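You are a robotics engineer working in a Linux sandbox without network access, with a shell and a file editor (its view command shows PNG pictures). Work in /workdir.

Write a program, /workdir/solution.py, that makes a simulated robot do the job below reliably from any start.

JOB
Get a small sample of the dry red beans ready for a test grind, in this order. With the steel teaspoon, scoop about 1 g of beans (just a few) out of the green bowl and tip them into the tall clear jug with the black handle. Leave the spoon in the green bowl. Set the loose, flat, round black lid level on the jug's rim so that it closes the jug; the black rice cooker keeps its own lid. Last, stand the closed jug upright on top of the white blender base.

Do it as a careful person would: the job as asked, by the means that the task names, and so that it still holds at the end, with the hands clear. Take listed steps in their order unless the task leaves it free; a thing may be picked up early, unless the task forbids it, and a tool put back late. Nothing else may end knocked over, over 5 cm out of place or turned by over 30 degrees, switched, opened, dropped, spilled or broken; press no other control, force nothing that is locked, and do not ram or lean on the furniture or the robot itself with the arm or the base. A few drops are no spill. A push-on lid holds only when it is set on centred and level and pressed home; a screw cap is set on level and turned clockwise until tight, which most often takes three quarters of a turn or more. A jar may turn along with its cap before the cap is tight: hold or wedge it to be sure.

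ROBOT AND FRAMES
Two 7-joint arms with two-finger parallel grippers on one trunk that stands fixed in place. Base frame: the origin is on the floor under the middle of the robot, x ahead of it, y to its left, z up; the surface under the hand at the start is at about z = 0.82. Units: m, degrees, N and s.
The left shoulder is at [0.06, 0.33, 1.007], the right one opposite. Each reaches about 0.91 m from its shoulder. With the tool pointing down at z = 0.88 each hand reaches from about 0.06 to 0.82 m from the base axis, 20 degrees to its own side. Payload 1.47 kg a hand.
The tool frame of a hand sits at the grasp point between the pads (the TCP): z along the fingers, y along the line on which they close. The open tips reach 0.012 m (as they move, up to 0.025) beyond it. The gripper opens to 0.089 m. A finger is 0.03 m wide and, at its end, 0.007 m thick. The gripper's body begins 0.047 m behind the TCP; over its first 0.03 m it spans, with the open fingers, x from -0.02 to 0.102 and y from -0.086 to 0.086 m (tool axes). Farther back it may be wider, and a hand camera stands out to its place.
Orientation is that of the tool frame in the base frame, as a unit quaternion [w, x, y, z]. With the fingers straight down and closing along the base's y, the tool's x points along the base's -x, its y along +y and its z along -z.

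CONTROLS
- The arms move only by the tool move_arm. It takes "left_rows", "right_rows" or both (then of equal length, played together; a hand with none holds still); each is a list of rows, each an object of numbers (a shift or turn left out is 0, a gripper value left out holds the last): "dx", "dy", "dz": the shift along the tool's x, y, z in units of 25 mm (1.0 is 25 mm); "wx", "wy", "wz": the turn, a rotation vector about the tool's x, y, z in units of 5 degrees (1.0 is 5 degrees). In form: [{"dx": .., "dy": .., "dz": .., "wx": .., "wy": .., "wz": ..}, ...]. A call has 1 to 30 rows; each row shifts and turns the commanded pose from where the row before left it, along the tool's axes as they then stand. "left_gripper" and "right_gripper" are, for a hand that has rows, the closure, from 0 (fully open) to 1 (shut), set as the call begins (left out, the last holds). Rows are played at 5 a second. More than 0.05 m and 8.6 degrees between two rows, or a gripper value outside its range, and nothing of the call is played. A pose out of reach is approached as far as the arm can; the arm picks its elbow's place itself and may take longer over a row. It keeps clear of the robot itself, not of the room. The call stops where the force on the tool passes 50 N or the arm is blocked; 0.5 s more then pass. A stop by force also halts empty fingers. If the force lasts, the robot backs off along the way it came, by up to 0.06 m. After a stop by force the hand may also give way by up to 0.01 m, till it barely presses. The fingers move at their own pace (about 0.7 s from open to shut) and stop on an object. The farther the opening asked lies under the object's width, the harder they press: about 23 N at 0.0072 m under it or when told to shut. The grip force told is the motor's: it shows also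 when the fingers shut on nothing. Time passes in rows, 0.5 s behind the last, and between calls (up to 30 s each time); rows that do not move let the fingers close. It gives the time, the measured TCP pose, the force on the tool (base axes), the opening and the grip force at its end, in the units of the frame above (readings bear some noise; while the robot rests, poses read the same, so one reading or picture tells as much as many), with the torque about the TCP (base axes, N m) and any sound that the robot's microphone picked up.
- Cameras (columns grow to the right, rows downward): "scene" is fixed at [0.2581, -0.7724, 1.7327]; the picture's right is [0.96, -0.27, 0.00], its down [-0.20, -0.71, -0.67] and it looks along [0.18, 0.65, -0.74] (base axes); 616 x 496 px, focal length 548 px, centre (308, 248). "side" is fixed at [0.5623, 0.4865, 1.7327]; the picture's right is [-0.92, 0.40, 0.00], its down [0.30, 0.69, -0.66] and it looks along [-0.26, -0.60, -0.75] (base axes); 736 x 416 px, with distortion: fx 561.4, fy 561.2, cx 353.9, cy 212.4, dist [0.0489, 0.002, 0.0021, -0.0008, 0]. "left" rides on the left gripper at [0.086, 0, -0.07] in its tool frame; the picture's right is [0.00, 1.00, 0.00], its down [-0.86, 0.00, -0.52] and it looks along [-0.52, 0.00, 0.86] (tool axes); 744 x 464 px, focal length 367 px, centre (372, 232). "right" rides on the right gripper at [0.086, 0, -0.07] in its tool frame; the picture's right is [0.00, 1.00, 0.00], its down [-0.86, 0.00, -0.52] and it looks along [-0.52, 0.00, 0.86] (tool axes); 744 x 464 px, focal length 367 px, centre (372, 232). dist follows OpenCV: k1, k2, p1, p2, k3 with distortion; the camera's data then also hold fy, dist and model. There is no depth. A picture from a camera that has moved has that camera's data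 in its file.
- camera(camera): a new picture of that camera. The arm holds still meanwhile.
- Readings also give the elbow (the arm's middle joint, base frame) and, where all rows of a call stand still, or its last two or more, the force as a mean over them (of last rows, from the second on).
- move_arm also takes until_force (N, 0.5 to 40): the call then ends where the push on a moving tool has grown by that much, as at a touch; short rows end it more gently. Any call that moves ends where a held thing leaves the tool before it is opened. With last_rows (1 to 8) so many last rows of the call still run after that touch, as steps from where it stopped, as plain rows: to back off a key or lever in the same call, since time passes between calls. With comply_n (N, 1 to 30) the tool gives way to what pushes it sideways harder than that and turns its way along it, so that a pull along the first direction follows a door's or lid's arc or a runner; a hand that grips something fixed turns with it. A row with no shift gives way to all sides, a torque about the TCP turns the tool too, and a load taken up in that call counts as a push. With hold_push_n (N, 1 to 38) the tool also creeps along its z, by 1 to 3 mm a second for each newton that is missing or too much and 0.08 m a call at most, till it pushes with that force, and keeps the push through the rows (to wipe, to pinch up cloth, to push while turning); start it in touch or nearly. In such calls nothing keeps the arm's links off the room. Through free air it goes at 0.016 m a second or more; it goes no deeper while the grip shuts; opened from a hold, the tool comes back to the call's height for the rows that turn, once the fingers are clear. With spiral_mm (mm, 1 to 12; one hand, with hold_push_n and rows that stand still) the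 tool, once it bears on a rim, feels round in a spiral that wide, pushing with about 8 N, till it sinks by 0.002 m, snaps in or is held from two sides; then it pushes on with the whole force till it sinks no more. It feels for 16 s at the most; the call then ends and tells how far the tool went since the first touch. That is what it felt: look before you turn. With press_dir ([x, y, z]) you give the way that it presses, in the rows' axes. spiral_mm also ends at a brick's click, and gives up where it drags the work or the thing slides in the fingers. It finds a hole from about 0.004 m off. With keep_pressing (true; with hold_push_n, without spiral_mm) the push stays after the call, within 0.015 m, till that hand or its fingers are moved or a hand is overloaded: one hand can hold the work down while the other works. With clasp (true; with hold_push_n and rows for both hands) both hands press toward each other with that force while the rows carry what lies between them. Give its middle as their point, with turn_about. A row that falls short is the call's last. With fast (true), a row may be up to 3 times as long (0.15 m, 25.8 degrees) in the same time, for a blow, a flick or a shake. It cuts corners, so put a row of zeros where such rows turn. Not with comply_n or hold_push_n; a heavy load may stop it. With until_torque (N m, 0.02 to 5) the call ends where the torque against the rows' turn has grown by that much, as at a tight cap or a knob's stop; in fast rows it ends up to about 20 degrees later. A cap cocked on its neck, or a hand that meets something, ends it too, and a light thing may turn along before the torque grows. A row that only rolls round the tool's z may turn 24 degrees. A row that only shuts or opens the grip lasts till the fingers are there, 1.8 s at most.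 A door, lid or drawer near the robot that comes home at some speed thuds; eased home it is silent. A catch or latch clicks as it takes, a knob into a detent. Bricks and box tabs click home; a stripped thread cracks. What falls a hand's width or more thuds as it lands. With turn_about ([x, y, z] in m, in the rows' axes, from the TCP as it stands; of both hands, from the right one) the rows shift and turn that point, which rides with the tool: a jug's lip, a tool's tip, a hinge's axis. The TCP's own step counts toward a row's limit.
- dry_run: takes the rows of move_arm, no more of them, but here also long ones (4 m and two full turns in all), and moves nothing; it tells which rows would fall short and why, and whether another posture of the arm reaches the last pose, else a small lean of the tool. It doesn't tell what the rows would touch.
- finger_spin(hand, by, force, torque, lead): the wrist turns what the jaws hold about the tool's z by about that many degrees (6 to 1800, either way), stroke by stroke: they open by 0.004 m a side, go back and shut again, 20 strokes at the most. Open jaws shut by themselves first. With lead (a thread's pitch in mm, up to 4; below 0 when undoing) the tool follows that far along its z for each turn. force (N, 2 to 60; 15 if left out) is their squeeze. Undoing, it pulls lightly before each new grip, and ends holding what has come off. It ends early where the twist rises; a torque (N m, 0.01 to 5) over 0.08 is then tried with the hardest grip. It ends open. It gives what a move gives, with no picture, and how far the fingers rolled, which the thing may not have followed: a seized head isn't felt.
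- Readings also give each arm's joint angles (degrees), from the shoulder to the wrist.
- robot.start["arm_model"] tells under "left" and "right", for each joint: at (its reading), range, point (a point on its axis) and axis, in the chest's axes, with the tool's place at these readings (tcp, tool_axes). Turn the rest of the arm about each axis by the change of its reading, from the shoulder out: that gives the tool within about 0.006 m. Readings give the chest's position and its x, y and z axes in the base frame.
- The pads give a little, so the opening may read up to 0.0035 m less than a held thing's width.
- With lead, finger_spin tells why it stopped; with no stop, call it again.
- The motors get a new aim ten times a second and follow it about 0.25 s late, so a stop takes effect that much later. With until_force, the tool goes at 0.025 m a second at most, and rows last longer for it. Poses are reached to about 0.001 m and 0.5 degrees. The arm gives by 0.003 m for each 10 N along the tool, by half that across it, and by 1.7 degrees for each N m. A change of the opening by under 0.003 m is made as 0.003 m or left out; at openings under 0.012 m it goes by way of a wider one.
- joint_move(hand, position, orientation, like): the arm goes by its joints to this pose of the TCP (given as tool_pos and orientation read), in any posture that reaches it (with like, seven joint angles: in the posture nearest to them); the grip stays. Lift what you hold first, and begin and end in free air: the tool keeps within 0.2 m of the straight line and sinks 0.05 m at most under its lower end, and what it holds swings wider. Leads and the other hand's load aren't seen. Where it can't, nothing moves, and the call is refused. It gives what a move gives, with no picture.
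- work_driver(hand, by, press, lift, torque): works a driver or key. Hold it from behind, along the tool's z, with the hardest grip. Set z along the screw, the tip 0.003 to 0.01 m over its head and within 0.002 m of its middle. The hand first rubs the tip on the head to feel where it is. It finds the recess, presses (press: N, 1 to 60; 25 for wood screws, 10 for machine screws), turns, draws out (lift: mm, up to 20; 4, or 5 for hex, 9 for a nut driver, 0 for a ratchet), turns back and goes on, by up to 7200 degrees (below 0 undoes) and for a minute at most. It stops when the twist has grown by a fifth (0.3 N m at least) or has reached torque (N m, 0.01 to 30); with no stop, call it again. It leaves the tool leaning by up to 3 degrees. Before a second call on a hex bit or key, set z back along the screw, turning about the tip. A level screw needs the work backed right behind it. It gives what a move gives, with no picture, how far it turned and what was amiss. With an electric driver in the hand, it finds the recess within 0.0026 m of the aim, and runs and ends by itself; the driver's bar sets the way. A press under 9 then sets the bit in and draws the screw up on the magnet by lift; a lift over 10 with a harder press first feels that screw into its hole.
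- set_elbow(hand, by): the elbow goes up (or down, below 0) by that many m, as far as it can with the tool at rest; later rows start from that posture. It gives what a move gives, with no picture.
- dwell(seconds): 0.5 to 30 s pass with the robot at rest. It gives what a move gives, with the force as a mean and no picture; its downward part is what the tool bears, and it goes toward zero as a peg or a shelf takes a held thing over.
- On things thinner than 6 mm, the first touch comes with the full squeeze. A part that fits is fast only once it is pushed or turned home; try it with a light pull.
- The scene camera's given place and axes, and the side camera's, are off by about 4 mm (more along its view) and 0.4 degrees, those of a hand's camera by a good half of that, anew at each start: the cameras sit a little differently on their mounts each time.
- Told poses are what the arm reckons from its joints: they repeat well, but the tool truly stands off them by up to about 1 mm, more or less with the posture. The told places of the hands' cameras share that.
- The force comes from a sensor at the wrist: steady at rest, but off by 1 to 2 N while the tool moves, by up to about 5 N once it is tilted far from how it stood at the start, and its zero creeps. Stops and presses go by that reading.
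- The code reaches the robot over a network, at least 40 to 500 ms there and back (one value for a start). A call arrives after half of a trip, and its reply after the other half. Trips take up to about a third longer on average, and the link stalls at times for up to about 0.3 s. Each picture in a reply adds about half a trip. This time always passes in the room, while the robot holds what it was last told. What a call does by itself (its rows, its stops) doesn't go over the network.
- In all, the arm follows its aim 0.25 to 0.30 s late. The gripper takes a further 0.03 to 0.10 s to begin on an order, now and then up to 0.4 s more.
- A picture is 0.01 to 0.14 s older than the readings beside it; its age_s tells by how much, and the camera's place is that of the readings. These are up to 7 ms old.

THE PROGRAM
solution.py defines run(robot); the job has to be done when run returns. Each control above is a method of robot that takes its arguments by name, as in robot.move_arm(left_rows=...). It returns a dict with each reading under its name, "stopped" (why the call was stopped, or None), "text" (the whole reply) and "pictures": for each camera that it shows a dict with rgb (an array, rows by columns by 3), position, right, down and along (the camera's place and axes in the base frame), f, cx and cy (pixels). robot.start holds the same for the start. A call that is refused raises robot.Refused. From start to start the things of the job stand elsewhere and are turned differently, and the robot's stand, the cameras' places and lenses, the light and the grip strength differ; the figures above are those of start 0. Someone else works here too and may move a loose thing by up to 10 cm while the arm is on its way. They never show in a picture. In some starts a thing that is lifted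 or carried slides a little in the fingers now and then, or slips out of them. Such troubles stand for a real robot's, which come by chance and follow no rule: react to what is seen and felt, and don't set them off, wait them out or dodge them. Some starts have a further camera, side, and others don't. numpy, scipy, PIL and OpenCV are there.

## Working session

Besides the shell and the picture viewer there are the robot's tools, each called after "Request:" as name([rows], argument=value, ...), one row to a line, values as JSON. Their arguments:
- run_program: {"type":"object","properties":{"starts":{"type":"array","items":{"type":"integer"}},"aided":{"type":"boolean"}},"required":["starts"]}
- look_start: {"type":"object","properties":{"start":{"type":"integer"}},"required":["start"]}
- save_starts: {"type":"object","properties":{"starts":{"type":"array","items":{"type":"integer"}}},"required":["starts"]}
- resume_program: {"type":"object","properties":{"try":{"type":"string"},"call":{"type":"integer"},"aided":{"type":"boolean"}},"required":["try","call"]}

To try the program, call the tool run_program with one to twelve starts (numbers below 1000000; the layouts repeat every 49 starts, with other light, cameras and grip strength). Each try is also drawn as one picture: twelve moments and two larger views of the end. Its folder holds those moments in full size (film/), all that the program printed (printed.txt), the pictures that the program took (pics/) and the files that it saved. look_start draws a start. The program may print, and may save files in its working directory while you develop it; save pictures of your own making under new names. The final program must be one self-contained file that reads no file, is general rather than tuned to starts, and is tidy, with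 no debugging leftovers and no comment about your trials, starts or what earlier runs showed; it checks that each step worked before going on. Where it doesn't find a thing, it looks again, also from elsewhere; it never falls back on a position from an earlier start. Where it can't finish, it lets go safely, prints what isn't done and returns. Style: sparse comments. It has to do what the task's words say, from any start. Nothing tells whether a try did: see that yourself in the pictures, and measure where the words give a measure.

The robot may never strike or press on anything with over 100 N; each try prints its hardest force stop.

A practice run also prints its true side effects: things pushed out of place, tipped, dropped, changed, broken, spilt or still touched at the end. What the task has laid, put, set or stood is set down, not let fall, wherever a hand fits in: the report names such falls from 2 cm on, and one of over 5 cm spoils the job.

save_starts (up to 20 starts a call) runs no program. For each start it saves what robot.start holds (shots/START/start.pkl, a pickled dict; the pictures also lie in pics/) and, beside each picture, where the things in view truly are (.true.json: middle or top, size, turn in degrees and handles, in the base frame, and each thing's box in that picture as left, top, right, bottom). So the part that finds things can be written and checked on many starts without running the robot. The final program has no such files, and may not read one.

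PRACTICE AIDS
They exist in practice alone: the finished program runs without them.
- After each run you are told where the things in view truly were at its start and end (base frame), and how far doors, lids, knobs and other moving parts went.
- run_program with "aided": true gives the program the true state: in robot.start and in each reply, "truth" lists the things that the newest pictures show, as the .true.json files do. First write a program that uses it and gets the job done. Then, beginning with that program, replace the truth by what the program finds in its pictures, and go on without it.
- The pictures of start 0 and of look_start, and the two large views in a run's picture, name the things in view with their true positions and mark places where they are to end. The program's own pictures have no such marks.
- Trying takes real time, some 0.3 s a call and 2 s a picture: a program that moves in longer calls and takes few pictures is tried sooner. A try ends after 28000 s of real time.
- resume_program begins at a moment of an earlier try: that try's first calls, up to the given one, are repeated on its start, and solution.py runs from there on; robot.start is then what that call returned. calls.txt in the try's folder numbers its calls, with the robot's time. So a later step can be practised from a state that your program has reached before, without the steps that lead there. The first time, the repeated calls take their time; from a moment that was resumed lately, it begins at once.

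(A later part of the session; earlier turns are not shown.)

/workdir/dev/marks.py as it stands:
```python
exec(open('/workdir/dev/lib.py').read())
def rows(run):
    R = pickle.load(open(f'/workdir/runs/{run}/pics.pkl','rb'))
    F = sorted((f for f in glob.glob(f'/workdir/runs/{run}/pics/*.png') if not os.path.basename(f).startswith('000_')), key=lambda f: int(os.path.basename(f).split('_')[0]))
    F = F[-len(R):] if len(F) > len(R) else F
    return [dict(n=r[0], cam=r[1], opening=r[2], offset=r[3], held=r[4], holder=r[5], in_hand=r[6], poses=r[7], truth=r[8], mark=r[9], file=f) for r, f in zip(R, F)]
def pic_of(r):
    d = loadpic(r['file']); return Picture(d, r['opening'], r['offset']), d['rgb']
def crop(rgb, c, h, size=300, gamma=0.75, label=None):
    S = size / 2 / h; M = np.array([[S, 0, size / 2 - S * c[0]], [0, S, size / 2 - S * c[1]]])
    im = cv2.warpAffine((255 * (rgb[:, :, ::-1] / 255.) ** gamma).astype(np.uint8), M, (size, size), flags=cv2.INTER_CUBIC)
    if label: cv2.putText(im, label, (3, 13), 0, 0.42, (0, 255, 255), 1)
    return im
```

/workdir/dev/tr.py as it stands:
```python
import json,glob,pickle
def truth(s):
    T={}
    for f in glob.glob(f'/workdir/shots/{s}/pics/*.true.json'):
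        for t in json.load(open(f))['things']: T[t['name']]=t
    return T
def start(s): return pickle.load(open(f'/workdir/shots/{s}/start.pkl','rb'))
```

```bash
cd /workdir && cat src/i_job.py
```

```text
# ---------------------------------------------------------------- the job

class Job(Hands):

    WANTED = 4  # beans of about 0.27 g

    def __init__(self, robot):
        super().__init__(robot)
        self.beans = 0
        self.strokes = []

    # ------------------------------------------------------------ beans

    def fetch_beans(self):
        while self.beans < self.WANTED - (len(self.strokes) >= 12 and not self.keep_level):
            if len(self.strokes) >= 40:
                raise Trouble("the spoon does not take up the right number of beans")
            if not self.keep_level:
                self.have_spoon()
                self.take_stroke()
            count = self.count_beans() if tilt(self.held_pose()) < 35 else np.inf
            if count > self.WANTED - self.beans + (len(self.strokes) >= 20):
                self.tip_back()
            elif count:
                self.deliver(count)
            else:
                self.keep_level = False
                self.withdraw(self.holder)
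            self.progress()
        if self.held and not beans_show_in_jug(self.peer_into_jug(), self.where("jug")[0]):
            self.beans //= 2  # some may lie hidden under the cone
            raise Trouble("no beans show in the jug")

    def spoon_leg(self, hand, in_hand, touch, poses):
        return [(self.planner(hand, touch, 0.007, ("spoon", in_hand), True), gripping(in_hand, poses))]

    def stroke_leg(self, hand, in_hand, yaw):
        bowl = self.where("bowl")[0]
        return self.spoon_leg(hand, in_hand, ("bowl", "table"), into_bowl(bowl, yaw) + scoop(bowl, yaw))

    def delivery_legs(self, hand, in_hand, start, tip):
        way = tipping(self.where("jug")[0], JUG_H, *tip)
        lifted = raised(start, max(way[0][0][2] - start[0][2], 0.001))
        return self.spoon_leg(hand, in_hand, (), [start, lifted, way[0]]) + self.spoon_leg(hand, in_hand, ("jug",), way)

    def plan_stroke(self, hand, in_hand):
        """The heading and legs of a stroke, if may be through beans that the last ones left alone, from which the jug can be reached."""
        bowl, jug = self.where("bowl")[0], self.where("jug")[0]
        now = bearing((self.pose(hand)[1] @ in_hand[1])[:, 0]) if self.strokes else 0.0
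        worn = lambda yaw: sum(0.3 * 0.6 ** k for k, old in enumerate(self.strokes[::-1]) if yaw == old)
        stroke = functools.cache(lambda yaw: self.rate(hand, self.stroke_leg(hand, in_hand, yaw)))
        tipped = functools.cache(lambda tip: self.rate(hand, self.spoon_leg(hand, in_hand, ("jug",), tipping(jug, JUG_H, *tip))))
        legs = lambda yaw, tip: self.stroke_leg(hand, in_hand, yaw) + self.delivery_legs(hand, in_hand, scoop(bowl, yaw)[-1], tip)
        options = [(worn(yaw) + abs(wrap(yaw - now)) / 600 + abs(wrap(tip[0] - yaw)) / 700, (yaw, tip))
                   for yaw in YAWS for tip in TIPPINGS if abs(wrap(tip[0] - yaw)) <= 120]
        rate = lambda yaw, tip: -1 if stroke(yaw) <= 0 or tipped(tip) < 0.2 else self.rate(hand, legs(yaw, tip))
        yaw, tip = self.choose(options, rate, "scoop and tip the beans")
        return yaw, legs(yaw, tip)

    def pinch_legs(self, hand, spoon, *how):
        down = spoon_descent(spoon, *how)
        return [(self.planner(hand, ("table", "spoon"), JAWS["spoon"], ("spoon", compose(inverse(down[-1]), spoon)), True), down)]

    def spoon_sits_well(self):
        return bool(self.pinched) and self.unseen < 5 and (np.abs(self.slip) < (0.007, 14, 22)).all()

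    def have_spoon(self):
        """See to it that a hand holds the spoon in a grip that is fit for scooping."""
        @functools.cache
        def can_scoop(hand):
            try:
                return bool(self.plan_stroke(hand, compose(inverse(spoon_descent(self.where("spoon"), 25, 0)[-1]), self.where("spoon"))))
            except Blocked:
                return False

        def rate(least, hand, *how):
            score = self.rate(hand, self.pinch_legs(hand, self.where("spoon"), *how))
            return score if score > least and can_scoop(hand) else -1

        if self.held and self.spoon_sits_well():
            return
        if self.held:
            self.lay_spoon_aside()
        hands = HANDS if self.where("bowl")[0][1] > -0.2 else HANDS[::-1]
        if not any(map(can_scoop, hands)):
            raise Blocked("no clear way to scoop and tip the beans")
        options = [(abs(lean - 25) / 60 + abs(slant - 15) / 300 + 0.05 * hands.index(hand), (hand, lean, slant))
                   for hand in HANDS for lean, slant in ((25, 15), (25, 0), (30, 30), (35, 35), (18, 0), (12, 0))]
        plan = lambda least: self.choose(options, functools.partial(rate, least), "take the spoon for scooping", least)
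        try:
            how = plan(0.4)
        except Blocked:
            self.shift_spoon([hand for hand in hands if can_scoop(hand)])
            how = plan(0.0)
        self.pinch_spoon(*how)
        self.see_held()
        if not self.spoon_sits_well():
            raise Trouble("the spoon sits askew in the fingers")

    def shift_spoon(self, takers):
        """Take a hemmed-in spoon in any way, and lay it where it can be taken properly."""
        spoon = self.where("spoon")
        slopes = {0: ((15, 0), (0, 0), (25, 25), (35, 35), (-15, -15)), 180: ((15, 0), (0, 0), (25, 25), (-15, -15), (-30, -35))}
        options = [(abs(abs(lean) - 15) / 200 + 0.05 * bool(around) - 4 * along, (hand, lean, slant, along, around))
                   for hand in HANDS for around in slopes for lean, slant in slopes[around] for along in (0.0, -0.025)]
        self.pinch_spoon(*self.choose(options, lambda hand, *how: self.rate(hand, self.pinch_legs(hand, spoon, *how)), "reach the spoon"))
        self.pinched = None
        self.lay_spoon_aside(takers)

    def lay_spoon_aside(self, takers=HANDS):
        self.put_aside(suits=lambda pose: max(self.rate(hand, self.pinch_legs(hand, pose, 25, 15)) for hand in takers))

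    def pinch_spoon(self, hand, *how):
        way = lambda: spoon_descent(self.where("spoon"), *how)[:-1]
        self.park(other(hand))
        self.withdraw(hand)
        self.grip(hand, JAWS["spoon"])
        self.travel(hand, self.pinch_legs(hand, self.where("spoon"), *how))
        self.close_in(hand, "spoon", way, ("table", "spoon"))
        self.centre_over_spoon(hand, way)
        self.level_spoon(hand, *how)
        self.centre_over_spoon(hand, way)
        if not self.touch(hand, -0.022 * UP, 3):
            raise Trouble("the fingers did not meet the counter")
        back = way()[::-1]
        self.take_hold(hand, "spoon")
        self.pinched = self.in_hand = squared(self.in_hand)
        self.slip, self.unseen = np.zeros(3), 0
        self.go(hand, back[0], step=0.004)
        self.go(hand, *back[1:], step=0.025)
        self.check_hold()

    def centre_over_spoon(self, hand, way):
        for _ in range(3):
            picture = self.picture(hand)
            pose, found, _ = self.counter.refit("spoon", self.where("spoon"), picture, (0.005, 0.002, 0.001, 0.0005))
            if not found:
                self.counter.missing.add("spoon")
                raise Trouble("the spoon is not between the fingers")
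            self.counter.poses["spoon"] = pose
            shift, (p, r) = way()[-1][0] - picture.tool[0], self.pose(hand)
            SAY('   centring', np.round(1000 * r.T @ shift, 2), round(found, 2))  #DEV
            if abs(shift @ r[:, 1]) < 0.0008 and np.linalg.norm(shift) < 0.002:
                return
            self.go(hand, (p + shift, way()[-1][1]))

    def level_spoon(self, hand, lean, _slant, _along=0, around=0):
        """A spoon may lie rolled on its round bowl. Where there is room, a light press on both its edges levels it."""
        here = self.pose(hand)
        for lean in (lean, 0, -35 if around else 35):
            rim = spoon_descent(self.where("spoon"), lean, 0, 0.045 + 0.014 * np.sign(lean) * np.cos(np.radians(around)), around)[-1]
            way = [here, raised(here, 0.008), raised(rim, 0.022), raised(rim, 0.008)]
            if self.rate_from_here(hand, [(self.planner(hand, ("table", "spoon")), way)]) > 0.3:
                self.creep(hand, *way[1:3])
                self.touch(hand, -0.017 * UP, 2.5)
                self.go(hand, way[2], step=0.004)
                return self.go(hand, way[1], way[0], step=0.015)
        SAY('   no room to level')  #DEV

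    def dip_into_bowl(self, way, legs):
        """Bring the spoon's tip to just over the beans, and see there once more how it sits."""
        hand, touch = self.holder, ("bowl", "table")
        self.travel(hand, legs)
        self.close_in(hand, "bowl", lambda: way()[:3], touch)
        self.see_held(self.check_way(hand, lambda: way()[2:], touch, "bowl", self.where("bowl")))
        self.go(hand, way()[3], step=0.02)
        self.see_held()
        if not self.spoon_sits_well():
            self.go(hand, way()[2], way()[1], step=0.02)
            raise Trouble("the spoon has slid in the fingers")

    def take_stroke(self):
        hand = self.holder
        self.park(other(hand))
        self.withdraw(hand)
        yaw, legs = self.plan_stroke(hand, self.in_hand)
        way = lambda: self.stroke_leg(hand, self.in_hand, yaw)[0][1]
        self.dip_into_bowl(way, legs)
        self.strokes.append(yaw)
        self.keep_level = True
        self.go(hand, *way()[3:-2], step=0.005, degrees=2.5)
        self.go(hand, *way()[-2:], step=0.01, degrees=3)

    def count_beans(self):
        """Count what lies in the spoon, and again once it lies still."""
        counts = []
        while len(counts) < 2 or (counts[-1] != counts[-2] and len(counts) < 5):
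            self.feel(self.holder)
            self.check_hold()
            MARK(self, 'count')  #DEV
            picture = self.picture(self.holder)
            self.see_held(picture)
            counts.append(beans_in_spoon(picture, compose(picture.tool, self.in_hand)))
        SAY('   COUNT', counts, 'in jug', self.beans)  #DEV
        return counts[-1]

    def tip_back(self):
        hand, now, bowl = self.holder, self.held_pose(), self.where("bowl")
        way = lambda height, tip: tipping(bowl[0], height, *tip)
        over = lambda *how: [now, spoon_over(bowl[0], now[0][2] - TABLE + 0.015, bearing(now[1][:, 0]), -8)] + way(*how)
        options = [(abs(wrap(tip[0] - bearing(now[1][:, 0]))) / 500 + 3 * (height - 0.04), (height, tip))
                   for tip in TIPPINGS + [(yaw, 58, 0) for yaw in YAWS] for height in (0.04, BOWL_H, 0.1, 0.14)]
        rate = lambda *how: self.rate_from_here(hand, self.spoon_leg(hand, self.in_hand, ("bowl",), over(*how)))
        how = self.choose(options, rate, "tip the beans back")
        self.bring(over(*how)[1:3], step=0.015, degrees=4)
        self.check_way(hand, list, (), "bowl", bowl)
        self.bring(way(*how)[1:3], step=0.015, degrees=6)
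        self.feel(hand)
        self.bring(way(*how)[3:])
        self.keep_level = False
        self.withdraw(hand)

    def plan_delivery(self):
        hand, now = self.holder, self.held_pose()
        options = [(abs(wrap(tip[0] - bearing(now[1][:, 0]))) / 500, (tip,)) for tip in TIPPINGS]
        tip, = self.choose(options, lambda tip: self.rate_from_here(hand, self.delivery_legs(hand, self.in_hand, now, tip)), "tip the beans into the jug")
        return tip, self.delivery_legs(hand, self.in_hand, now, tip)[0][1]

    def deliver(self, count):
        hand = self.holder
        self.park(other(hand))
        self.go(hand, self.plan_delivery()[1][1], step=0.015)
        MARK(self, 'lifted')  #DEV
        self.see_held(self.look(hand))
        was = self.where("jug")
        tip, way = self.plan_delivery()
        self.go(hand, *way[1:], step=0.012, degrees=3)
        self.counter.sighted.clear()
        again = self.count_beans()
        self.check_way(hand, list, (), "jug", was)
        self.confirm("jug")
        if again > max(count, self.WANTED - self.beans):
            return self.tip_back()
        poses = tipping(self.where("jug")[0], JUG_H, *tip)
        self.bring(poses[:2], step=0.01, degrees=5)
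        self.beans += again
        self.bring(poses[2:3], step=0.01, degrees=5)
        self.feel(hand)
        self.bring(poses[3:])
        left = self.count_beans()
        self.beans -= min(left, again)
        self.keep_level = left > 0

    def peer_into_jug(self):
        """A picture from straight over the jug, with the spoon swung out of the line of sight."""
        hand, yaw = self.holder, bearing(self.held_pose()[1][:, 0])

        def legs(more, roll):
            r = attitude(yaw + more, 0, roll) @ self.in_hand[1].T
            return [(self.planner(hand), [(at(self.where("jug")[0], 0.375) - r @ CAMERA_AT, r)])]

        options = [(abs(more) / 300, (more, roll)) for more in (0, -45, 45, -90, 90, 180) for roll in (-20, 20)]
        self.travel(hand, legs(*self.choose(options, lambda *how: self.rate(hand, legs(*how)), "look into the jug")))
        MARK(self, 'injug')  #DEV
        return self.check_way(hand, list, (), "jug", self.where("jug"))

    def leave_spoon(self):
        if self.held or "spoon" in self.counter.poses:
            self.have_spoon()
            self.lay_spoon_in_bowl()

    def lay_spoon_in_bowl(self):
        hand = self.holder
        way = lambda yaw: gripping(self.in_hand, into_bowl(self.where("bowl")[0], yaw) + laying(self.where("bowl")[0], yaw))
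        legs = lambda yaw: [(self.planner(hand, ("bowl", "table"), 0.024), way(yaw) + [raised(backed(way(yaw)[-1], 0.05), 0.1)])]
        handle_end = lambda yaw: at(self.where("bowl")[0] - 0.085 * heading(yaw), 0.07)
        now = bearing(self.held_pose()[1][:, 0])
        options = [(abs(wrap(yaw - now)) / 600 + 2 * max(0.1 - self.counter.room_at(handle_end(yaw), "bowl"), 0), (yaw,)) for yaw in YAWS]
        self.park(other(hand))
        yaw, = self.choose(options, lambda yaw: self.rate(hand, legs(yaw)), "lay the spoon in the bowl")
        self.dip_into_bowl(lambda: way(yaw), legs(yaw))
        self.go(hand, *way(yaw)[3:], step=0.005, degrees=2.5)
        self.release()
        self.counter.extra["spoon handle"] = [[*handle_end(yaw)[:2], 0.015, TABLE + 0.05, TABLE + 0.09]]
        MARK(self, 'laid')  #DEV
        self.picture(hand)
        self.withdraw(hand)
        MARK(self, 'laid')  #DEV
        self.look(hand)

    # ------------------------------------------------------------ lid

    def lid_legs(self, hand, lift, *how):
        down = lid_descent(lift[0], *how)
        load = "lid", compose(inverse(down[-1]), lift[0])
        return [(self.planner(hand, ("lid",), JAWS["lid"], ahead=True), down + gripping(load[1], lift[1:3])),
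                (self.planner(hand, ("lid", "table"), 2 * KNOB_R, load, True), gripping(load[1], lift[2:]))]

    def seating_leg(self, hand, in_hand, yaw):
        """Down onto the jug's rim and off again, with the tool's x toward yaw."""
        r = attitude(yaw - bearing(in_hand[1][0]))
        down = gripping(in_hand, [(at(self.where("jug")[0], height), r) for height in (JUG_H + 0.04, JUG_H + 0.008, LID_SEAT)])
        return [(self.planner(hand, ("lid", "jug"), JAWS["lid"], ("lid", in_hand), True), down + [backed(down[-1], 0.05)])]

    def take_lid(self):
        lid, lift = self.where("lid"), self.lifting("lid", JUG_H + 0.04)
        seats = functools.cache(lambda hand, lean, yaw: self.rate(hand, self.seating_leg(hand, compose(inverse(lid_descent(lid, 0, lean)[-1]), lid), yaw)))
        takes = functools.cache(lambda hand, *how: self.rate(hand, self.lid_legs(hand, lift, *how)))
        options = [(0.1 * (hand == "left") + (lean / 50) ** 2 + abs(turned) / 600 + abs(yaw - 180) / 1000, (hand, yaw, lean, turned))
                   for hand in HANDS for yaw in range(0, 360, 45) for lean in (0, -15, 15, -30, 30) for turned in range(-135, 181, 45)]
        rate = lambda hand, yaw, lean, turned: takes(hand, yaw, lean) > 0 and min(takes(hand, yaw, lean), seats(hand, lean, (yaw + turned) % 360))
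        hand, *how, _ = self.choose(options, rate, "take the lid")
        self.park(other(hand), self.where("jug")[0] + 0.12 * UP)
        self.withdraw(hand)
        self.grip(hand, JAWS["lid"])
        self.travel(hand, self.lid_legs(hand, lift, *how))
        self.close_in(hand, "lid", lambda: lid_descent(self.where("lid"), *how), ("lid",))
        lift = self.lifting("lid", JUG_H + 0.04)
        picture = self.take_hold(hand, "lid")
        lift = gripping(self.in_hand, lift)
        self.see_held(picture)
        self.go(hand, *lift[1:3], step=0.005)
        self.go(hand, lift[3], step=0.025)

    def close_jug(self):
        if "jug" in self.counter.poses:
            if not self.held:
                self.take_lid()
            self.seat_lid()
        self.confirm("closed jug")

    def seat_lid(self):
        hand, counter = self.holder, self.counter
        self.park(other(hand), self.where("jug")[0] + 0.12 * UP)
        self.see_held(self.look(hand))
        now, was = bearing(self.pose(hand)[1][:, 0]), self.where("jug")
        options = [(abs(wrap(yaw - now)) / 500, (yaw,)) for yaw in range(0, 360, 15)]
        yaw, = self.choose(options, lambda yaw: self.rate(hand, self.seating_leg(hand, self.in_hand, yaw)), "put the lid on the jug")
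        way = lambda: self.seating_leg(hand, self.in_hand, yaw)[0][1]
        self.travel(hand, self.seating_leg(hand, self.in_hand, yaw))
        if counter.doubt["jug"] > 0.008:
            self.look_at(self.where("jug")[0] + 0.1 * UP)
        self.see_held(self.check_way(hand, way, ("jug",), "jug", was))
        self.creep(hand, way()[0], way()[1])
        self.lower(5)
        self.see_held()
        lid = self.held_pose()
        SAY('   seat', np.round(1000 * (lid[0] - at(self.where('jug')[0], LID_SEAT)), 1), round(tilt(lid), 1))  #DEV
        if abs(lid[0][2] - TABLE - LID_SEAT) > 0.005:
            counter.doubt["jug"] = 0.02
            self.go(hand, raised(self.pose(hand), 0.05), step=0.01)
            raise Trouble("the lid does not sink into the jug's mouth")
        self.release()
        jug = counter.forget("jug")
        counter.expect("closed jug", jug[0], bearing(jug[1][:, 0]), 0.01)
        self.look(hand)

    # ------------------------------------------------------------ jug

    CARRIES = [(abs(turned) / 600 + 2 * (height - BASE_H - 0.04), (height, turned))
               for height in (BASE_H + 0.04, 0.28) for turned in (0, -35, 35, -70, 70, -110, 110)]

    def on_base(self, within):
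        return bool(np.linalg.norm(self.where("closed jug")[0] - at(self.where("base")[0], BASE_H)) < within)

    def take_jug(self, name, carries, what):
        """Lift the jug by its handle, in a grip that allows one of the carries to the base, if any are given."""
        lift, seat = self.lifting(name, 0.04), at(self.where("base")[0], BASE_H)

        def legs(hand, side, swing, dip, *carry):
            down = jug_descent(lift[0], side, swing, dip)
            load = name, compose(inverse(down[-1]), lift[0])
            jug = self.counter.poses.pop(name)
            up = [(self.planner(hand, (), JAWS[name], ahead=True), down[1:] + gripping(load[1], lift[1:]))]
            up += self.carrying_legs(hand, load, lift[-1], seat, *carry) if carry else []
            self.counter.poses[name] = jug
            return [(self.planner(hand, (), JAWS[name], ahead=True), down[:2])] + up

        takes = functools.cache(lambda hand, *how: self.rate(hand, legs(hand, *how)))
        options = [(dip / 70 + swing / 80 + penalty, (hand, side, swing, dip, *carry)) for hand in HANDS
                   for side in (-1, 1) for swing, dip in JUG_GRIPS for penalty, carry in carries or [(0, ())]]
        hand, *how = self.choose(options, lambda *how: takes(*how[:4]) > 0 and takes(*how), what)
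        self.park(other(hand), lift[0][0] + 0.12 * UP)
        self.withdraw(hand)
        self.grip(hand, JAWS[name])
        self.travel(hand, legs(hand, *how))
        self.close_in(hand, name, lambda: jug_descent(self.where(name), *how[:3]), (name,))
        lift = self.lifting(name, 0.04)
        self.empty_force = self.pose(hand)[1].T @ self.feel(hand)
        self.take_hold(hand, name)
        self.keep_level = True
        self.bring(lift[1:], step=0.004)
        self.see_held()

    def mount_jug(self):
        if self.held or not self.on_base(0.012):
            if not self.held:
                self.take_jug("closed jug", self.CARRIES, "put the jug on the base")
            self.stand_jug()
        self.confirm("closed jug")
        if not self.on_base(0.012):
            raise Trouble("the jug stands off the middle of the base")

    def stand_jug(self):
        hand, seat = self.holder, lambda: at(self.where("base")[0], BASE_H)
        self.park(other(hand), seat() + 0.06 * UP)
        self.look(hand)
        jug, was = self.held_pose(), self.where("base")
        rate = lambda *how: self.rate_from_here(hand, self.carrying_legs(hand, (self.held, self.in_hand), jug, seat(), *how))
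        height, turned = self.choose(self.CARRIES, rate, "carry the jug to the base")
        way = lambda: carrying(jug, seat(), height, turned)
        self.bring(way()[1:2], step=0.015, degrees=3)
        self.see_held(self.check_way(hand, lambda: gripping(self.in_hand, way()[1:]), (), "base", was))
        self.bring(way()[1:2], step=0.015, degrees=3)
        self.bring(way()[2:], step=0.015, degrees=3)
        self.set_down(seat(), bearing(way()[-1][1][:, 0]))

    def move_jug(self):
        """Stand the jug where it is easier to work at and round."""
        name, = self.counter.poses.keys() & set(JUGS)
        old, spoon = self.where(name), self.counter.poses.get("spoon")

        def drawback(pose):
            crowding = max(0.12 - post_gap(spoon[0][None], np.zeros(1), posts_of(name, pose)), 0) if spoon else 0
            under_cupboard = max(pose[0][0] - self.counter.wall + CUPBOARD_DEPTH + 0.1, 0)
            change = np.linalg.norm(pose[0] - old[0]) + angle_between(pose[1], old[1]) / 1000
            return 6 * crowding + 4 * under_cupboard + abs(wrap(bearing(pose[1][:, 0]) - 180)) / 400 + 5 * max(0.08 - change, 0)

        self.take_jug(name, None, "move the jug")
        self.put_aside(drawback)

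    def clear_away(self):
        for hand in HANDS:
            self.park(hand)

    # ------------------------------------------------------------ setbacks

    def recover(self, blocked=False):
        """Get back to a state from which the step can be taken up again."""
        if self.held:
            self.feel(self.holder)
        if self.held and not self.holding():
            self.lose_hold()
        for hand in HANDS:
            self.withdraw(hand)
        self.find_missing()
        if not self.held:
            return blocked and self.move_jug()
        again = blocked or self.setbacks % 3 == 0 or not self.holding_well() or self.held == "jug"
        if self.held == "spoon" and self.keep_level and (again or self.setbacks >= 2):
            self.tip_back()
        if again:
            self.lay_spoon_aside() if self.held == "spoon" else self.put_aside()

    def give_up(self):
        for action in (self.recover, self.put_aside, self.clear_away):
            try:
                if self.held or action != self.put_aside:
                    action()
            except Trouble as trouble:
                print(f"While stopping: {trouble}")


def run(robot):
    job, trouble = Job(robot), None
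    steps = [("finding the things", job.survey), ("tipping the beans into the jug", job.fetch_beans),
             ("leaving the spoon in the bowl", job.leave_spoon), ("closing the jug", job.close_jug),
             ("standing the jug on the base", job.mount_jug), ("moving the hands clear", job.clear_away)]
    while steps:
        try:
            SAY('STEP', steps[0][0], job.setbacks)  #DEV
            if job.setbacks:
                job.recover(isinstance(trouble, Blocked))
            steps[0][1]()
            steps.pop(0)
            job.progress()
        except Trouble as latest:
            SAY('TROUBLE', latest)  #DEV
            job.setbacks, trouble = job.setbacks + 1, latest
            if job.setbacks > 10:
                job.give_up()
                print(f"Stopped: {trouble}. Not done: " + ", ".join(what for what, _ in steps) + ".")
                return
    print(f"Done, with {job.beans} beans in the jug.")
```

```bash
cd /workdir && cat build.sh dev/log2.py dev/ev.sh dev/lg.sh; cat dev/restore.py; cat dev/offline.py; ls dev tmp | head -150; ls -d runs/* 2>/dev/null | tail -20; ls
```

```text
#!/bin/bash
# ./build.sh -> dev build with logging; ./build.sh final -> tidy build
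cd /workdir
if [ "$1" = final ]; then cat src/*.py | grep -v '#DEV$' > solution.py; else cat src/*.py dev/log2.py "$@" > solution.py; fi
python3 -m py_compile solution.py && wc -l solution.py
import pickle as _pickle
_T, _P, _M = {}, [], []
import time as _time
_N = [0]
_F = open('log.txt', 'a', buffering=1)
def SAY(*a):
    print(*a, file=_F)
def LOG(rig, control, a, r):
    _N[0] += 1
    _T.update(TRUTH(r))
    if control == 'camera':
        SAY(f'  [{_N[0]}] camera {a["camera"]}')
        _P.append((_N[0], a['camera'], rig.opening(a['camera']), rig.offsets[a['camera']], rig.held, rig.holder, rig.in_hand, dict(rig.counter.poses), TRUTH(r), _M.pop() if _M else None))
        _pickle.dump(_P, open('pics.pkl', 'wb')); return
    if control == 'dry_run': return
    h = a.get('hand') or ('left' if 'left_rows' in a else 'right' if 'right_rows' in a else getattr(rig, '_h', 'left'))
    rig._h = h
    p, R = rig.pose(h)
    x = {k: v for k, v in a.items() if not k.endswith('rows') and k not in ('hand', 'position', 'orientation', 'like')}
    extra = f' like_err={np.abs(np.degrees(rig.joints(h)) - a["like"]).max():.0f}' if 'like' in a else ''
    snd = [l for l in r['text'].split('\n') if 'sound' in l or 'heard' in l]
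    SAY(f'  [{_N[0]}] {r["time"]:.1f} {control[:5]} {h[0]} n={len(a.get(h + "_rows", []))} {x or ""} p={p.round(4).tolist()} z={R[:, 2].round(2).tolist()} w={rig.opening(h)}/{r[h + "_grasp_force"]} F={r.get(h + "_mean force", r[h + "_contact_force"])} T={r[h + "_ft_torque"]} q={np.degrees(rig.joints(h)).round().astype(int).tolist()}{extra} {snd or ""} {(r["stopped"] or "")[:110]}')
def TRUTH(r):
    t = r.get('truth') or []
    out = {}
    for x in t:
        k = x['name']
        while k in out: k += '+'
        out[k] = x
    return out
_NAMES = {'bowl': 'plastic bowl', 'lid': 'blender lid', 'base': 'blender', 'spoon': 'teaspoon', 'jug': 'blender jug', 'closed jug': 'blender jug'}
def MARK(rig, what): _M.append(what)
def NOTE(name, old, pose, found, in_sight, doubt):
    t = _T.get(_NAMES.get(name)); err = ''
    if t:
        c = np.array(t['centre'][:2]) - (0.025 * heading(t['yaw'])[:2] if 'jug' in name else 0)
        err = f' err={(1000 * (pose[0][:2] - c)).round(1).tolist()}' + (f",{wrap(bearing(pose[1][:, 0]) - t['yaw']):.1f}" if name in ('spoon', 'jug', 'closed jug') else '')
    d = 1000 * np.linalg.norm(pose[0] - old[0]) if old else -1
    SAY(f'   note {name} {pose[0][:2].round(4).tolist()} {bearing(pose[1][:, 0]):.0f} f={found:.2f} s={in_sight:.2f} doubt={1000 * doubt:.1f} moved={d:.1f}{err}')
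def HELD(rig, pose, found, in_sight):
    was = compose(rig.pose(rig.holder), rig.in_hand); d = compose(inverse(was), pose); t = _T.get(_NAMES[rig.held], {})
    e = Rotation.from_matrix(pose[1]).as_euler('ZYX', degrees=True).round(1).tolist()
    SAY(f'   held {rig.held} f={found:.2f} s={in_sight:.2f} shift={(1000 * d[0]).round(1).tolist()} turn={Rotation.from_matrix(d[1]).as_rotvec(degrees=True).round(1).tolist()} at={pose[0].round(4).tolist()} ypr={e} true={t.get("centre")} {t.get("yaw")} tilt={t.get("tilt")} z={t.get("foot_top_z")}')
def BEANMAP(*a): pass
#!/bin/bash
# ev.sh runprefix... : events only
for d in "$@"; do for r in /workdir/runs/$d; do echo "== $(basename $r)"; awk '/^  \[/{n=$1} /TROUBLE|COUNT|missing|poor|no room|refused|seat|push|STEP/{printf "%s %s\n",n,$0} /note/{match($0,/moved=[0-9.]+/); if (substr($0,RSTART+6,RLENGTH-6)+0>12) print n,$0}' $r/log.txt | sed -e 's/   */ /g' -e 's/ in jug / j/' -e 's/COUNT /C/' -e 's/STEP \([a-z]*\) [a-z ]* \([0-9]\)/S:\1\2/' -e 's/, /,/g' -e 's/ f=.* moved/ moved/' -e 's/stopped in row [0-9]* ([a-z]* hand): //' -e 's/did not get where it should//' | cut -c1-110 | tr '\n' ';' | cut -c1-${W:-1500}; echo; done; done
#!/bin/bash
# lg.sh run [from-pattern] : compact log
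f=/workdir/runs/$1/log.txt
sed -n "/${2:-STEP}/,\$p" $f | grep -v camera | grep -v -E "note .* moved=[0-9]\.[0-9] " | sed -e 's/ q=\[[^]]*\]//' -e 's/ z=\[[^]]*\]//' -e 's/stopped in row \([0-9]*\) ([a-z]* hand): the force on the tool changed.*/TOUCH \1/' -e "s/'until_force'/uf/" -e 's/, /,/g' -e 's/move_ //' -e 's/^ *//' | cut -c1-${3:-200}
# restore.py RUN CALL -> tmp/state.py with restored(robot): a Job as it was at that call
import pickle, sys, base64
P=pickle.load(open(f'/workdir/runs/{sys.argv[1]}/pics.pkl','rb')); n=int(sys.argv[2])
rows=[p for p in P if p[0]<=n]; last=rows[-1]
off={p[1]:p[3] for p in rows}
W=pickle.load(open('/workdir/tmp/world.pkl','rb')); k=int(sys.argv[1].split('start')[1])%49
blob=base64.b64encode(pickle.dumps(dict(off=off,held=last[4],holder=last[5],in_hand=last[6],poses=last[7],wall=W[k][0]))).decode()
open('/workdir/tmp/state.py','w').write(f'''
def restored(robot):
    import base64
    s=_pickle.loads(base64.b64decode("{blob}"))
    job=Job.__new__(Job); Rig.__init__(job,robot)
    job.setbacks, job.tried, job.views = 0, [], []
    job.pinched, job.slip, job.unseen = None, np.zeros(3), 0
    job.beans, job.strokes = 4, []
    job.offsets=s['off']; job.held,job.holder,job.in_hand=s['held'],s['holder'],s['in_hand']
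    job.counter.poses=s['poses']; job.counter.doubt={{k:0.003 for k in s['poses']}}; job.counter.wall=s['wall']
    job.parked={{'left':np.radians([22,-45,-39,98,4,115,-60]),'right':np.radians([-32,-26,-18,96,22,123,71])}}
    return job
''')
print(last[0],last[4],list(last[7]))
exec(open('/workdir/dev/lib.py').read())
exec(open('/workdir/dev/fake.py').read())
import re
W=pickle.load(open('tmp/world.pkl','rb'))
class Stub:
    def __init__(s,tool): s.tool=tool; s.eye=tool[0]
def camera_offset(p): return np.zeros(3),0
def beans_show_in_jug(*a): return True
Counter.refit=lambda self,name,pose,*a:(pose,1,1)
def _upd(self,p): self.sighted|=set(self.poses)
Counter.update=_upd
Counter.measure_wall=lambda *a:None
said=[]
def SAY(*a):
    if a[0]=='   best': said.append(f'{a[1].split()[0][:4]}{str(a[2]).replace(" ","").replace("left","L").replace("right","R").replace(chr(39),"")}{a[3]}')
class J(Job):
    def picture(s,hand,data=None): return Stub(s.pose(hand))
    def survey(s):
        s.counter.wall=W[s.n][0]; s.counter.poses=dict(W[s.n][1]); s.counter.doubt={k:0.001 for k in s.counter.poses}
        if s.jitter is not None: s.jitter(s)
        for h in HANDS: s.park(h)
    def see_held(s,p=None): return True
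    def holding(s): return True
    def holding_well(s): return True
    def count_beans(s): return s.script.pop(0)
    def grip(s,hand,o): return Job.grip(s,hand,o or {0.02:0.007,0.075:0.052,0.032:0.018}.get(round(s.opening(hand),3),0.007))
    def touch(s,hand,shift,force,step=0):
        s.go(hand,(s.pose(hand)[0]+0.63*shift,s.pose(hand)[1])); return True
    def lower(s,f):
        z=s.held_pose()[0][2]-TABLE; floor=LID_SEAT if z>0.19 else BASE_H if z>0.14 else 0
        s.go(s.holder,raised(s.pose(s.holder),floor-z))
    def feel(s,hand): return np.zeros(3)
def jitter(seed):
    def f(j):
        rng=np.random.default_rng([j.n,seed]); c=j.counter
        for name in rng.permutation(['spoon','jug','lid','bowl'])[:2]:
            p,r=c.poses.pop(name)
            for _ in range(100):
                q=p+rng.uniform(0.04,0.1)*heading(rng.uniform(0,360)),turn(UP,rng.uniform(-40,40))@r
                mine=np.array(posts_of(name,q)); others=np.array([x for v in c.posts().values() for x in v if x[2]!=0.12 or x[3]==TABLE])
                gap=np.linalg.norm(mine[:,None,:2]-others[:,:2],axis=2)-mine[:,2:3]-others[:,2]
                if gap.min()>0.015 and q[0][0]>c.wall-0.6 and abs(q[0][1])<0.45: break
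            else: q=p,r
            c.poses[name]=q
    return f
def one(n,jitter=None):
    f=Fake(n); f.st['stopped']=None; j=J(f); j.n=n; j.jitter=jitter; j.script=[5,2,2,0,2,2,0]+[0]*9; said.clear(); t0=time.time(); res=''
    steps=[j.survey,j.fetch_beans,j.leave_spoon,j.close_jug,j.mount_jug,j.clear_away]
    while steps:
        try:
            if j.setbacks: j.recover(isinstance(last,Blocked))
            steps[0](); steps.pop(0); j.progress()
        except Trouble as t:
            last=t
            res+=f'[{steps[0].__name__}: {t}]'; j.setbacks+=1
            if j.setbacks>int(os.environ.get('TRIES',3)): res='FAIL '+res; break
    sc=lambda w:float(re.search(r'[-0-9.]+$',w).group())
    print(n,res or 'ok',f'cpu{time.time()-t0:.0f}',*[w.replace('array([','').replace(',0.82])','').replace('np.float64','') for w in said if sc(w)<0.25 or w[:4] in('reac','move') or os.environ.get('ALL')],flush=True)
if __name__=='__main__':
    for a in sys.argv[1:]:
        n,_,seed=a.partition(':'); print(seed and seed+'/',end=''); one(int(n),jitter(int(seed)) if seed else None)
dev:
base.py
beans.py
common.py
e1.py
e10.py
e11.py
e2.py
e3.py
e4.py
e5.py
e6.py
e7.py
e8.py
e9.py
ev.sh
fake.py
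kin.py
lg.sh
lib.py
log.py
log2.py
marks.py
mont.py
offline.py
pic0.py
restore.py
simple.py
top.py
tr.py
util.py

tmp:
a.txt
b.txt
b0.png
e_jm.py
e_lid.py
held.pkl
held_out.pkl
j1.txt
log.txt
m.png
m2.png
model.py
o.png
o1.txt
o2.txt
off_all.txt
par.py
src_v1
src_v2
src_v3
src_v4
state.py
t1.py
t10.py
t11.py
t12.py
t13.py
t14.py
t15.py
t16.py
t2.py
t20.py
t21.py
t22.py
t23.py
t24.py
t25.py
t26.py
t27.py
t28.py
t29.py
t3.py
t30.py
t31.py
t32.py
t33.py
t4.py
t5.py
t6.py
t7.py
t8.py
t9.py
world.pkl
runs/020_start6
runs/020_start7
runs/020_start8
runs/020_start9
runs/021_start7
runs/022_start7
runs/023_start7
runs/024_start7
runs/025_start10
runs/025_start11
runs/025_start12
runs/025_start13
runs/025_start14
runs/025_start15
runs/025_start16
runs/025_start2
runs/025_start27
runs/025_start29
runs/025_start5
runs/025_start7
__pycache__
build.sh
dev
pics
runs
shots
solution.py
src
start0
tmp
```

```bash
cd /workdir && cp -r src tmp/src_v5 && dev/lg.sh 025_start29 STEP 170 | head -70; grep -h "refused" runs/025_start1[456]/log.txt | head; grep -n -i "refus" runs/025_start14/calls.txt | head -5; cat tmp/t25.py
```

```text
STEP finding the things 0
[1] 5.3 joint l n=0  p=[0.2703,0.4795,1.2198] w=0.0888/0.1 F=[-0.3,0.1,-0.2] T=[-0.01,-0.05,0.01] like_err=1  
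[2] 10.4 joint r n=0  p=[0.2699,-0.4802,1.2191] w=0.0888/0.0 F=[0.1,-0.1,0.0] T=[0.03,0.01,0.01] like_err=1  
note bowl [0.5116,-0.0607] 0 f=1.00 s=1.00 doubt=4.0 moved=-1.0 err=[3.6,-0.7]
note jug [0.531,0.146] 1 f=0.91 s=1.00 doubt=3.8 moved=-1.0 err=[2.0,-0.6],0.1
note lid [0.4215,-0.323] 0 f=1.00 s=1.00 doubt=3.7 moved=-1.0 err=[5.5,1.0]
note base [0.8052,0.0132] 0 f=0.73 s=0.92 doubt=12.3 moved=-1.0 err=[3.2,3.2]
note cooker [0.7845,0.3103] 0 f=0.70 s=0.78 doubt=9.1 moved=-1.0
note yellow [0.4483,0.29] 18 f=1.00 s=1.00 doubt=11.4 moved=-1.0
note blue [0.5518,0.4198] 18 f=0.97 s=1.00 doubt=4.4 moved=-1.0
note red [0.447,0.5488] 18 f=1.00 s=0.82 doubt=18.8 moved=-1.0
note spoon [0.2993,0.2062] -140 f=1.00 s=0.81 doubt=3.3 moved=-1.0 err=[3.3,-0.8],0.2
note base [0.8096,0.003] 0 f=0.64 s=0.69 doubt=14.7 moved=11.1 err=[7.6,-7.0]
poor jug [0.527 0.145 0.82 ] 0.65 0.0115
missing jug
note base [0.8051,0.0131] 0 f=0.73 s=0.92 doubt=12.3 moved=10.9 err=[3.1,3.1]
STEP tipping the beans into the jug 0
best scoop and tip the beans (30,(30,35,85)) 0.65
best take the spoon for scooping ('left',25,15) 0.7
[6] 21.5 l n=1 {'left_gripper': 0.7752808988764045} p=[0.2703,0.4797,1.2196] w=0.0204/0.0 F=[-0.1,-0.02,0.03] T=[0.0,-0.03,0.01]  
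[7] 25.6 joint l n=0  p=[0.3198,0.2232,1.0903] w=0.0204/0.0 F=[-0.2,0.1,-0.1] T=[-0.02,-0.04,0.03] like_err=2  
poor jug [0.526 0.144 0.82 ] 0.62 0.0118
missing jug
TROUBLE the jug is not where it was
STEP tipping the beans into the jug 1
poor jug [0.53  0.147 0.82 ] 0.58 0.0049
missing jug
poor jug [0.53  0.147 0.82 ] 0.58 0.0049
missing jug
poor jug [0.526 0.144 0.82 ] 0.61 0.0119
missing jug
poor jug [0.526 0.144 0.82 ] 0.61 0.0119
missing jug
best look closer ('left',150,0.2) 0.64
[12] 31.7 l n=9  p=[0.4225,0.2077,1.2084] w=0.0204/0.1 F=[0.1,0.1,0.0] T=[-0.02,0.02,0.02]  
best scoop and tip the beans (30,(30,35,85)) 0.65
best take the spoon for scooping ('left',25,15) 0.7
[14] 33.6 l n=1 {'left_gripper': 0.7752808988764045} p=[0.4225,0.2077,1.2084] w=0.0204/0.1 F=[-0.1,-0.17,-0.03] T=[0.01,-0.02,0.0]  
[15] 36.2 l n=9  p=[0.3173,0.2232,1.0894] w=0.0204/0.1 F=[-0.2,0.3,-0.2] T=[-0.05,-0.01,0.03]  
poor jug [0.526 0.144 0.82 ] 0.7 0.011
missing jug
TROUBLE the jug is not where it was
STEP tipping the beans into the jug 2
best scoop and tip the beans (30,(30,72,0)) 0.65
best take the spoon for scooping ('left',25,0) 0.65
[19] 39.7 l n=1 {'left_gripper': 0.7752808988764045} p=[0.3177,0.2235,1.0894] w=0.0204/0.1 F=[-0.21,0.09,-0.12] T=[-0.02,-0.05,0.02]  
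[20] 40.8 l n=1  p=[0.3047,0.2125,1.0898] w=0.0204/0.2 F=[-0.4,0.0,-0.2] T=[-0.01,-0.05,0.04]  
poor jug [0.526 0.144 0.82 ] 0.67 0.0113
missing jug
TROUBLE the jug is not where it was
STEP tipping the beans into the jug 3
poor jug [0.53  0.147 0.82 ] 0.52 0.0057
missing jug
poor jug [0.53  0.147 0.82 ] 0.52 0.0057
missing jug
poor jug [0.526 0.145 0.82 ] 0.72 0.0109
missing jug
poor jug [0.526 0.145 0.82 ] 0.71 0.011
missing jug
best look closer ('left',-120,0.2) 0.6
[25] 46.5 joint l n=0  p=[0.4685,0.0377,1.2085] w=0.0204/0.0 F=[0.1,0.5,0.5] T=[-0.06,0.01,0.01] like_err=1  
best scoop and tip the beans (30,(0,35,85)) 0.61
best take the spoon for scooping ('left',30,30) 0.57
[27] 48.7 l n=1 {'left_gripper': 0.7752808988764045} p=[0.4683,0.0378,1.2085] w=0.0204/0.0 F=[-0.05,0.0,-0.01] T=[0.02,0.01,0.0]  
[28] 50.7 l n=6  p=[0.3349,0.2393,1.0902] w=0.0204/0.1 F=[0.1,-0.4,-0.4] T=[0.01,-0.01,-0.01]  
poor jug [0.526 0.144 0.82 ] 0.6 0.012
missing jug
TROUBLE the jug is not where it was
STEP tipping the beans into the jug 4
poor jug [0.53  0.147 0.82 ] 0.58 0.0048
   refused [-38.  20.  85.  90.  21. 106.  21.]
   refused [-44.  15.  73.  97.   7.  83.  24.]
   refused [-40.  10.  77.  93.  11.  84.   5.]
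   refused [-54.   8.  69.  98.  38.  83.  14.]
   refused [-51.  21.  61.  92.  11. 104.  48.]
   refused [-54.  -4.  79. 108.  60.  67.  -7.]
   refused [-45.  30.  82.  88.  -1.  95.  53.]
   refused [-26.  14.  81.  93.   8.  86.  33.]
   refused [-38.  20.  85.  90.  21. 106.  21.]
   refused [-44.  15.  73.  97.   7.  83.  24.]
exec(open('/workdir/dev/marks.py').read())
run=sys.argv[1]; R={r['n']:r for r in rows(run)}; ims=[]
for n in sys.argv[2:]:
    r=R[int(n)]; im=cv2.resize(cv2.imread(r['file']),None,fx=float(os.environ.get('S',0.66)),fy=float(os.environ.get('S',0.66)),interpolation=cv2.INTER_AREA); im=(255*(im/255.)**0.7).astype(np.uint8); cv2.putText(im,f"{n} {r['cam']}",(3,14),0,0.5,(0,255,255),1); ims.append(im)
    t=r['truth'].get('blender jug',{}); print(n,r['cam'],t.get('centre'),t.get('yaw'),t.get('tilt'))
cv2.imwrite('tmp/m.png',grid(ims,int(os.environ.get('C',3))))
```

```bash
cd /workdir; cat dev/fake.py dev/lib.py dev/top.py
```

```text
import sys,time; sys.path.insert(0,'/workdir/dev')
from tr import *
class Fake:
    class Refused(Exception): pass
    def __init__(s,n):
        s.start=start(n); s.start['truth']=list(truth(n).values()); s.st=dict(s.start); s.st['text']=''
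        s.ch={h:Chain(s.start['arm_model'][h],np.array(s.start['chest position'])) for h in HANDS}
        s.t=0
    def set(s,h,q):
        p,R,_,_=s.ch[h].forward(q[None]); x,y,z,w=Rotation.from_matrix(R[0]).as_quat()
        s.st=dict(s.st); s.st.update({h+'_tool_pos':p[0].tolist(),h+'_orientation':[w,x,y,z],h+'_joint angles':np.degrees(q).tolist(),'time':s.t}); return s.st
    def joint_move(s,hand,like,**k):
        s.t+=1+np.abs(np.array(like)-s.st[hand+'_joint angles']).max()/50
        return s.set(hand,np.radians(like))
    def move_arm(s,**k):
        for h in HANDS:
            if h+'_gripper' in k: s.st[h+'_gripper_width']=0.089*(1-k[h+'_gripper'])
            if h+'_rows' in k:
                s.t+=0.8+0.2*len(k[h+'_rows'])
                q=np.radians(s.st[h+'_joint angles'])[None]; p,R,_,_=s.ch[h].forward(q); p=p[0];R=R[0]
                for r in k[h+'_rows']:
                    p=p+R@np.array([r.get(a,0) for a in('dx','dy','dz')])*.025; R=R@Rotation.from_rotvec(np.array([r.get(a,0) for a in('wx','wy','wz')])*5,degrees=True).as_matrix()
                    q,_=s.ch[h].solve(q,(p,R),5)
                s.set(h,q[0])
        return s.st
    def camera(s,camera): return {'pictures':{camera:s.start['pictures'].get(camera)}}
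    def dwell(s,seconds): return {**s.st,'left_mean force':[0,0,0],'right_mean force':[0,0,0]}
import sys, os, glob, json, pickle, time, warnings
os.chdir('/workdir')
for _f in sorted(glob.glob('/workdir/src/*.py')): exec(compile(open(_f).read(), _f, 'exec'))
sys.path.insert(0, '/workdir/dev')
from tr import truth, start
np.set_printoptions(precision=4, suppress=True, linewidth=170)
def hcat(ims):
    h = max(i.shape[0] for i in ims); return np.hstack([np.pad(i, ((0, h - i.shape[0]), (0, 3), (0, 0))) for i in ims])
def vcat(ims):
    w = max(i.shape[1] for i in ims); return np.vstack([np.pad(i, ((0, 3), (0, w - i.shape[1]), (0, 0))) for i in ims])
def grid(ims, cols): return vcat([hcat(ims[i:i + cols]) for i in range(0, len(ims), cols)])
def loadpic(path):
    path = path[:-4] if path.endswith('.png') else path
    d = json.load(open(path + '.json')); d['rgb'] = cv2.imread(path + '.png')[:, :, ::-1].copy(); return d
NAMES = {'bowl': 'plastic bowl', 'lid': 'blender lid', 'base': 'blender', 'spoon': 'teaspoon', 'jug': 'blender jug'}
def true_pose(T, name):
    t = T[NAMES[name]]; c = np.array(t['centre'][:2])
    if name == 'jug': c = c - 0.025 * heading(t['yaw'])[:2]
    return at(c, 0), attitude(t['yaw'])
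def overlay(pic, rgb, edges, pose, size=400, reach=0.002, gamma=0.7, label=None):
    p, r = pose; G = edges(r.T @ (pic.eye - p))
    uv = np.concatenate([pic.pixels(p + P @ r.T) for _, P, _ in G]); uv = uv[(uv[:, 0] > -50) & (uv[:, 0] < 800) & (uv[:, 1] > -50) & (uv[:, 1] < 520)]
    if not len(uv): return np.zeros((size, size, 3), np.uint8)
    c = (uv.max(0) + uv.min(0)) / 2; h = np.ptp(uv, axis=0).max() / 2 * 1.1 + 4; S = size / 2 / h
    M = np.array([[S, 0, size / 2 - S * c[0]], [0, S, size / 2 - S * c[1]]])
    im = cv2.warpAffine((255 * (rgb[:, :, ::-1] / 255.) ** gamma).astype(np.uint8), M, (size, size), flags=cv2.INTER_CUBIC)
    for k, P, N in G:
        W = p + P @ r.T; m, cl = pic.edges(k, W, N @ r.T, reach)
        for u, c_ in zip(pic.pixels(W) @ M[:, :2].T + M[:, 2], cl):
            cv2.circle(im, tuple(np.round(u).astype(int).tolist()), 1, (255, 128, 0) if np.isnan(c_) else (0, 255, 255) if c_ > 0.3 else (255, 0, 255), -1)
    if label: cv2.putText(im, label, (3, 13), 0, 0.42, (255, 255, 255), 1)
    return im
def true_things(s):
    out = {}; mugs = []
    for f in sorted(glob.glob(f'/workdir/shots/{s}/pics/*.true.json')):
        for t in json.load(open(f))['things']:
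            if t['name'] == 'plastic mug' and not any(m['centre'] == t['centre'] for m in mugs): mugs.append(t)
    T = truth(s)
    for n in NAMES:
        if NAMES[n] in T: out[n] = true_pose(T, n)
    if 'rice cooker lid' in T: out['cooker'] = at(T['rice cooker lid']['centre'], 0), attitude(0)
    return out, [(at(np.array(t['centre'][:2]) - 0.0195 * heading(t['yaw'])[:2], 0), attitude(t['yaw'])) for t in mugs]
def SAY(*a): pass
def NOTE(*a): pass
def HELD(*a): pass
def MARK(*a): pass
def LOG(*a): pass
def BEANMAP(*a): pass
__name__='x'
exec(open('/workdir/dev/offline.py').read())
def top(c,label,S=420):
    im=np.full((int(0.95*S),int(1.1*S),3),255,np.uint8); P=lambda x,y:(int((0.55-y)*S),int((1.0-x)*S))
    col={'spoon':(0,0,0),'bowl':(0,160,0),'lid':(90,90,90),'base':(200,150,150),'jug':(255,100,0),'closed jug':(255,0,0),'cooker':(50,50,120)}
    for n,posts in c.posts().items():
        for x,y,r,*_ in posts: cv2.circle(im,P(x,y),int(r*S),col.get(n,(0,180,220)),1,cv2.LINE_AA)
    if 'spoon' in c.poses: p,r=c.poses['spoon']; cv2.circle(im,P(*(p+0.046*r[:,0])[:2]),6,(0,0,255),-1)
    for x in (c.wall,c.wall-CUPBOARD_DEPTH,c.wall-0.65): cv2.line(im,P(x,.55),P(x,-.55),(150,150,150),1)
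    for y in (.33,-.33): cv2.circle(im,P(.06,y),int(.065*S),(0,0,0),1)
    cv2.putText(im,label,(3,14),0,0.5,(0,0,0),1); return im
def job_for(a):
    n,_,seed=a.partition(':'); j=J(Fake(int(n))); j.robot.st['stopped']=None; j.n=int(n); j.jitter=jitter(int(seed)) if seed else None; j.survey(); return j
if sys.argv[0].endswith('top.py'):
    cv2.imwrite('tmp/m.png',grid([top(job_for(a).counter,a) for a in sys.argv[1:]],4))
```

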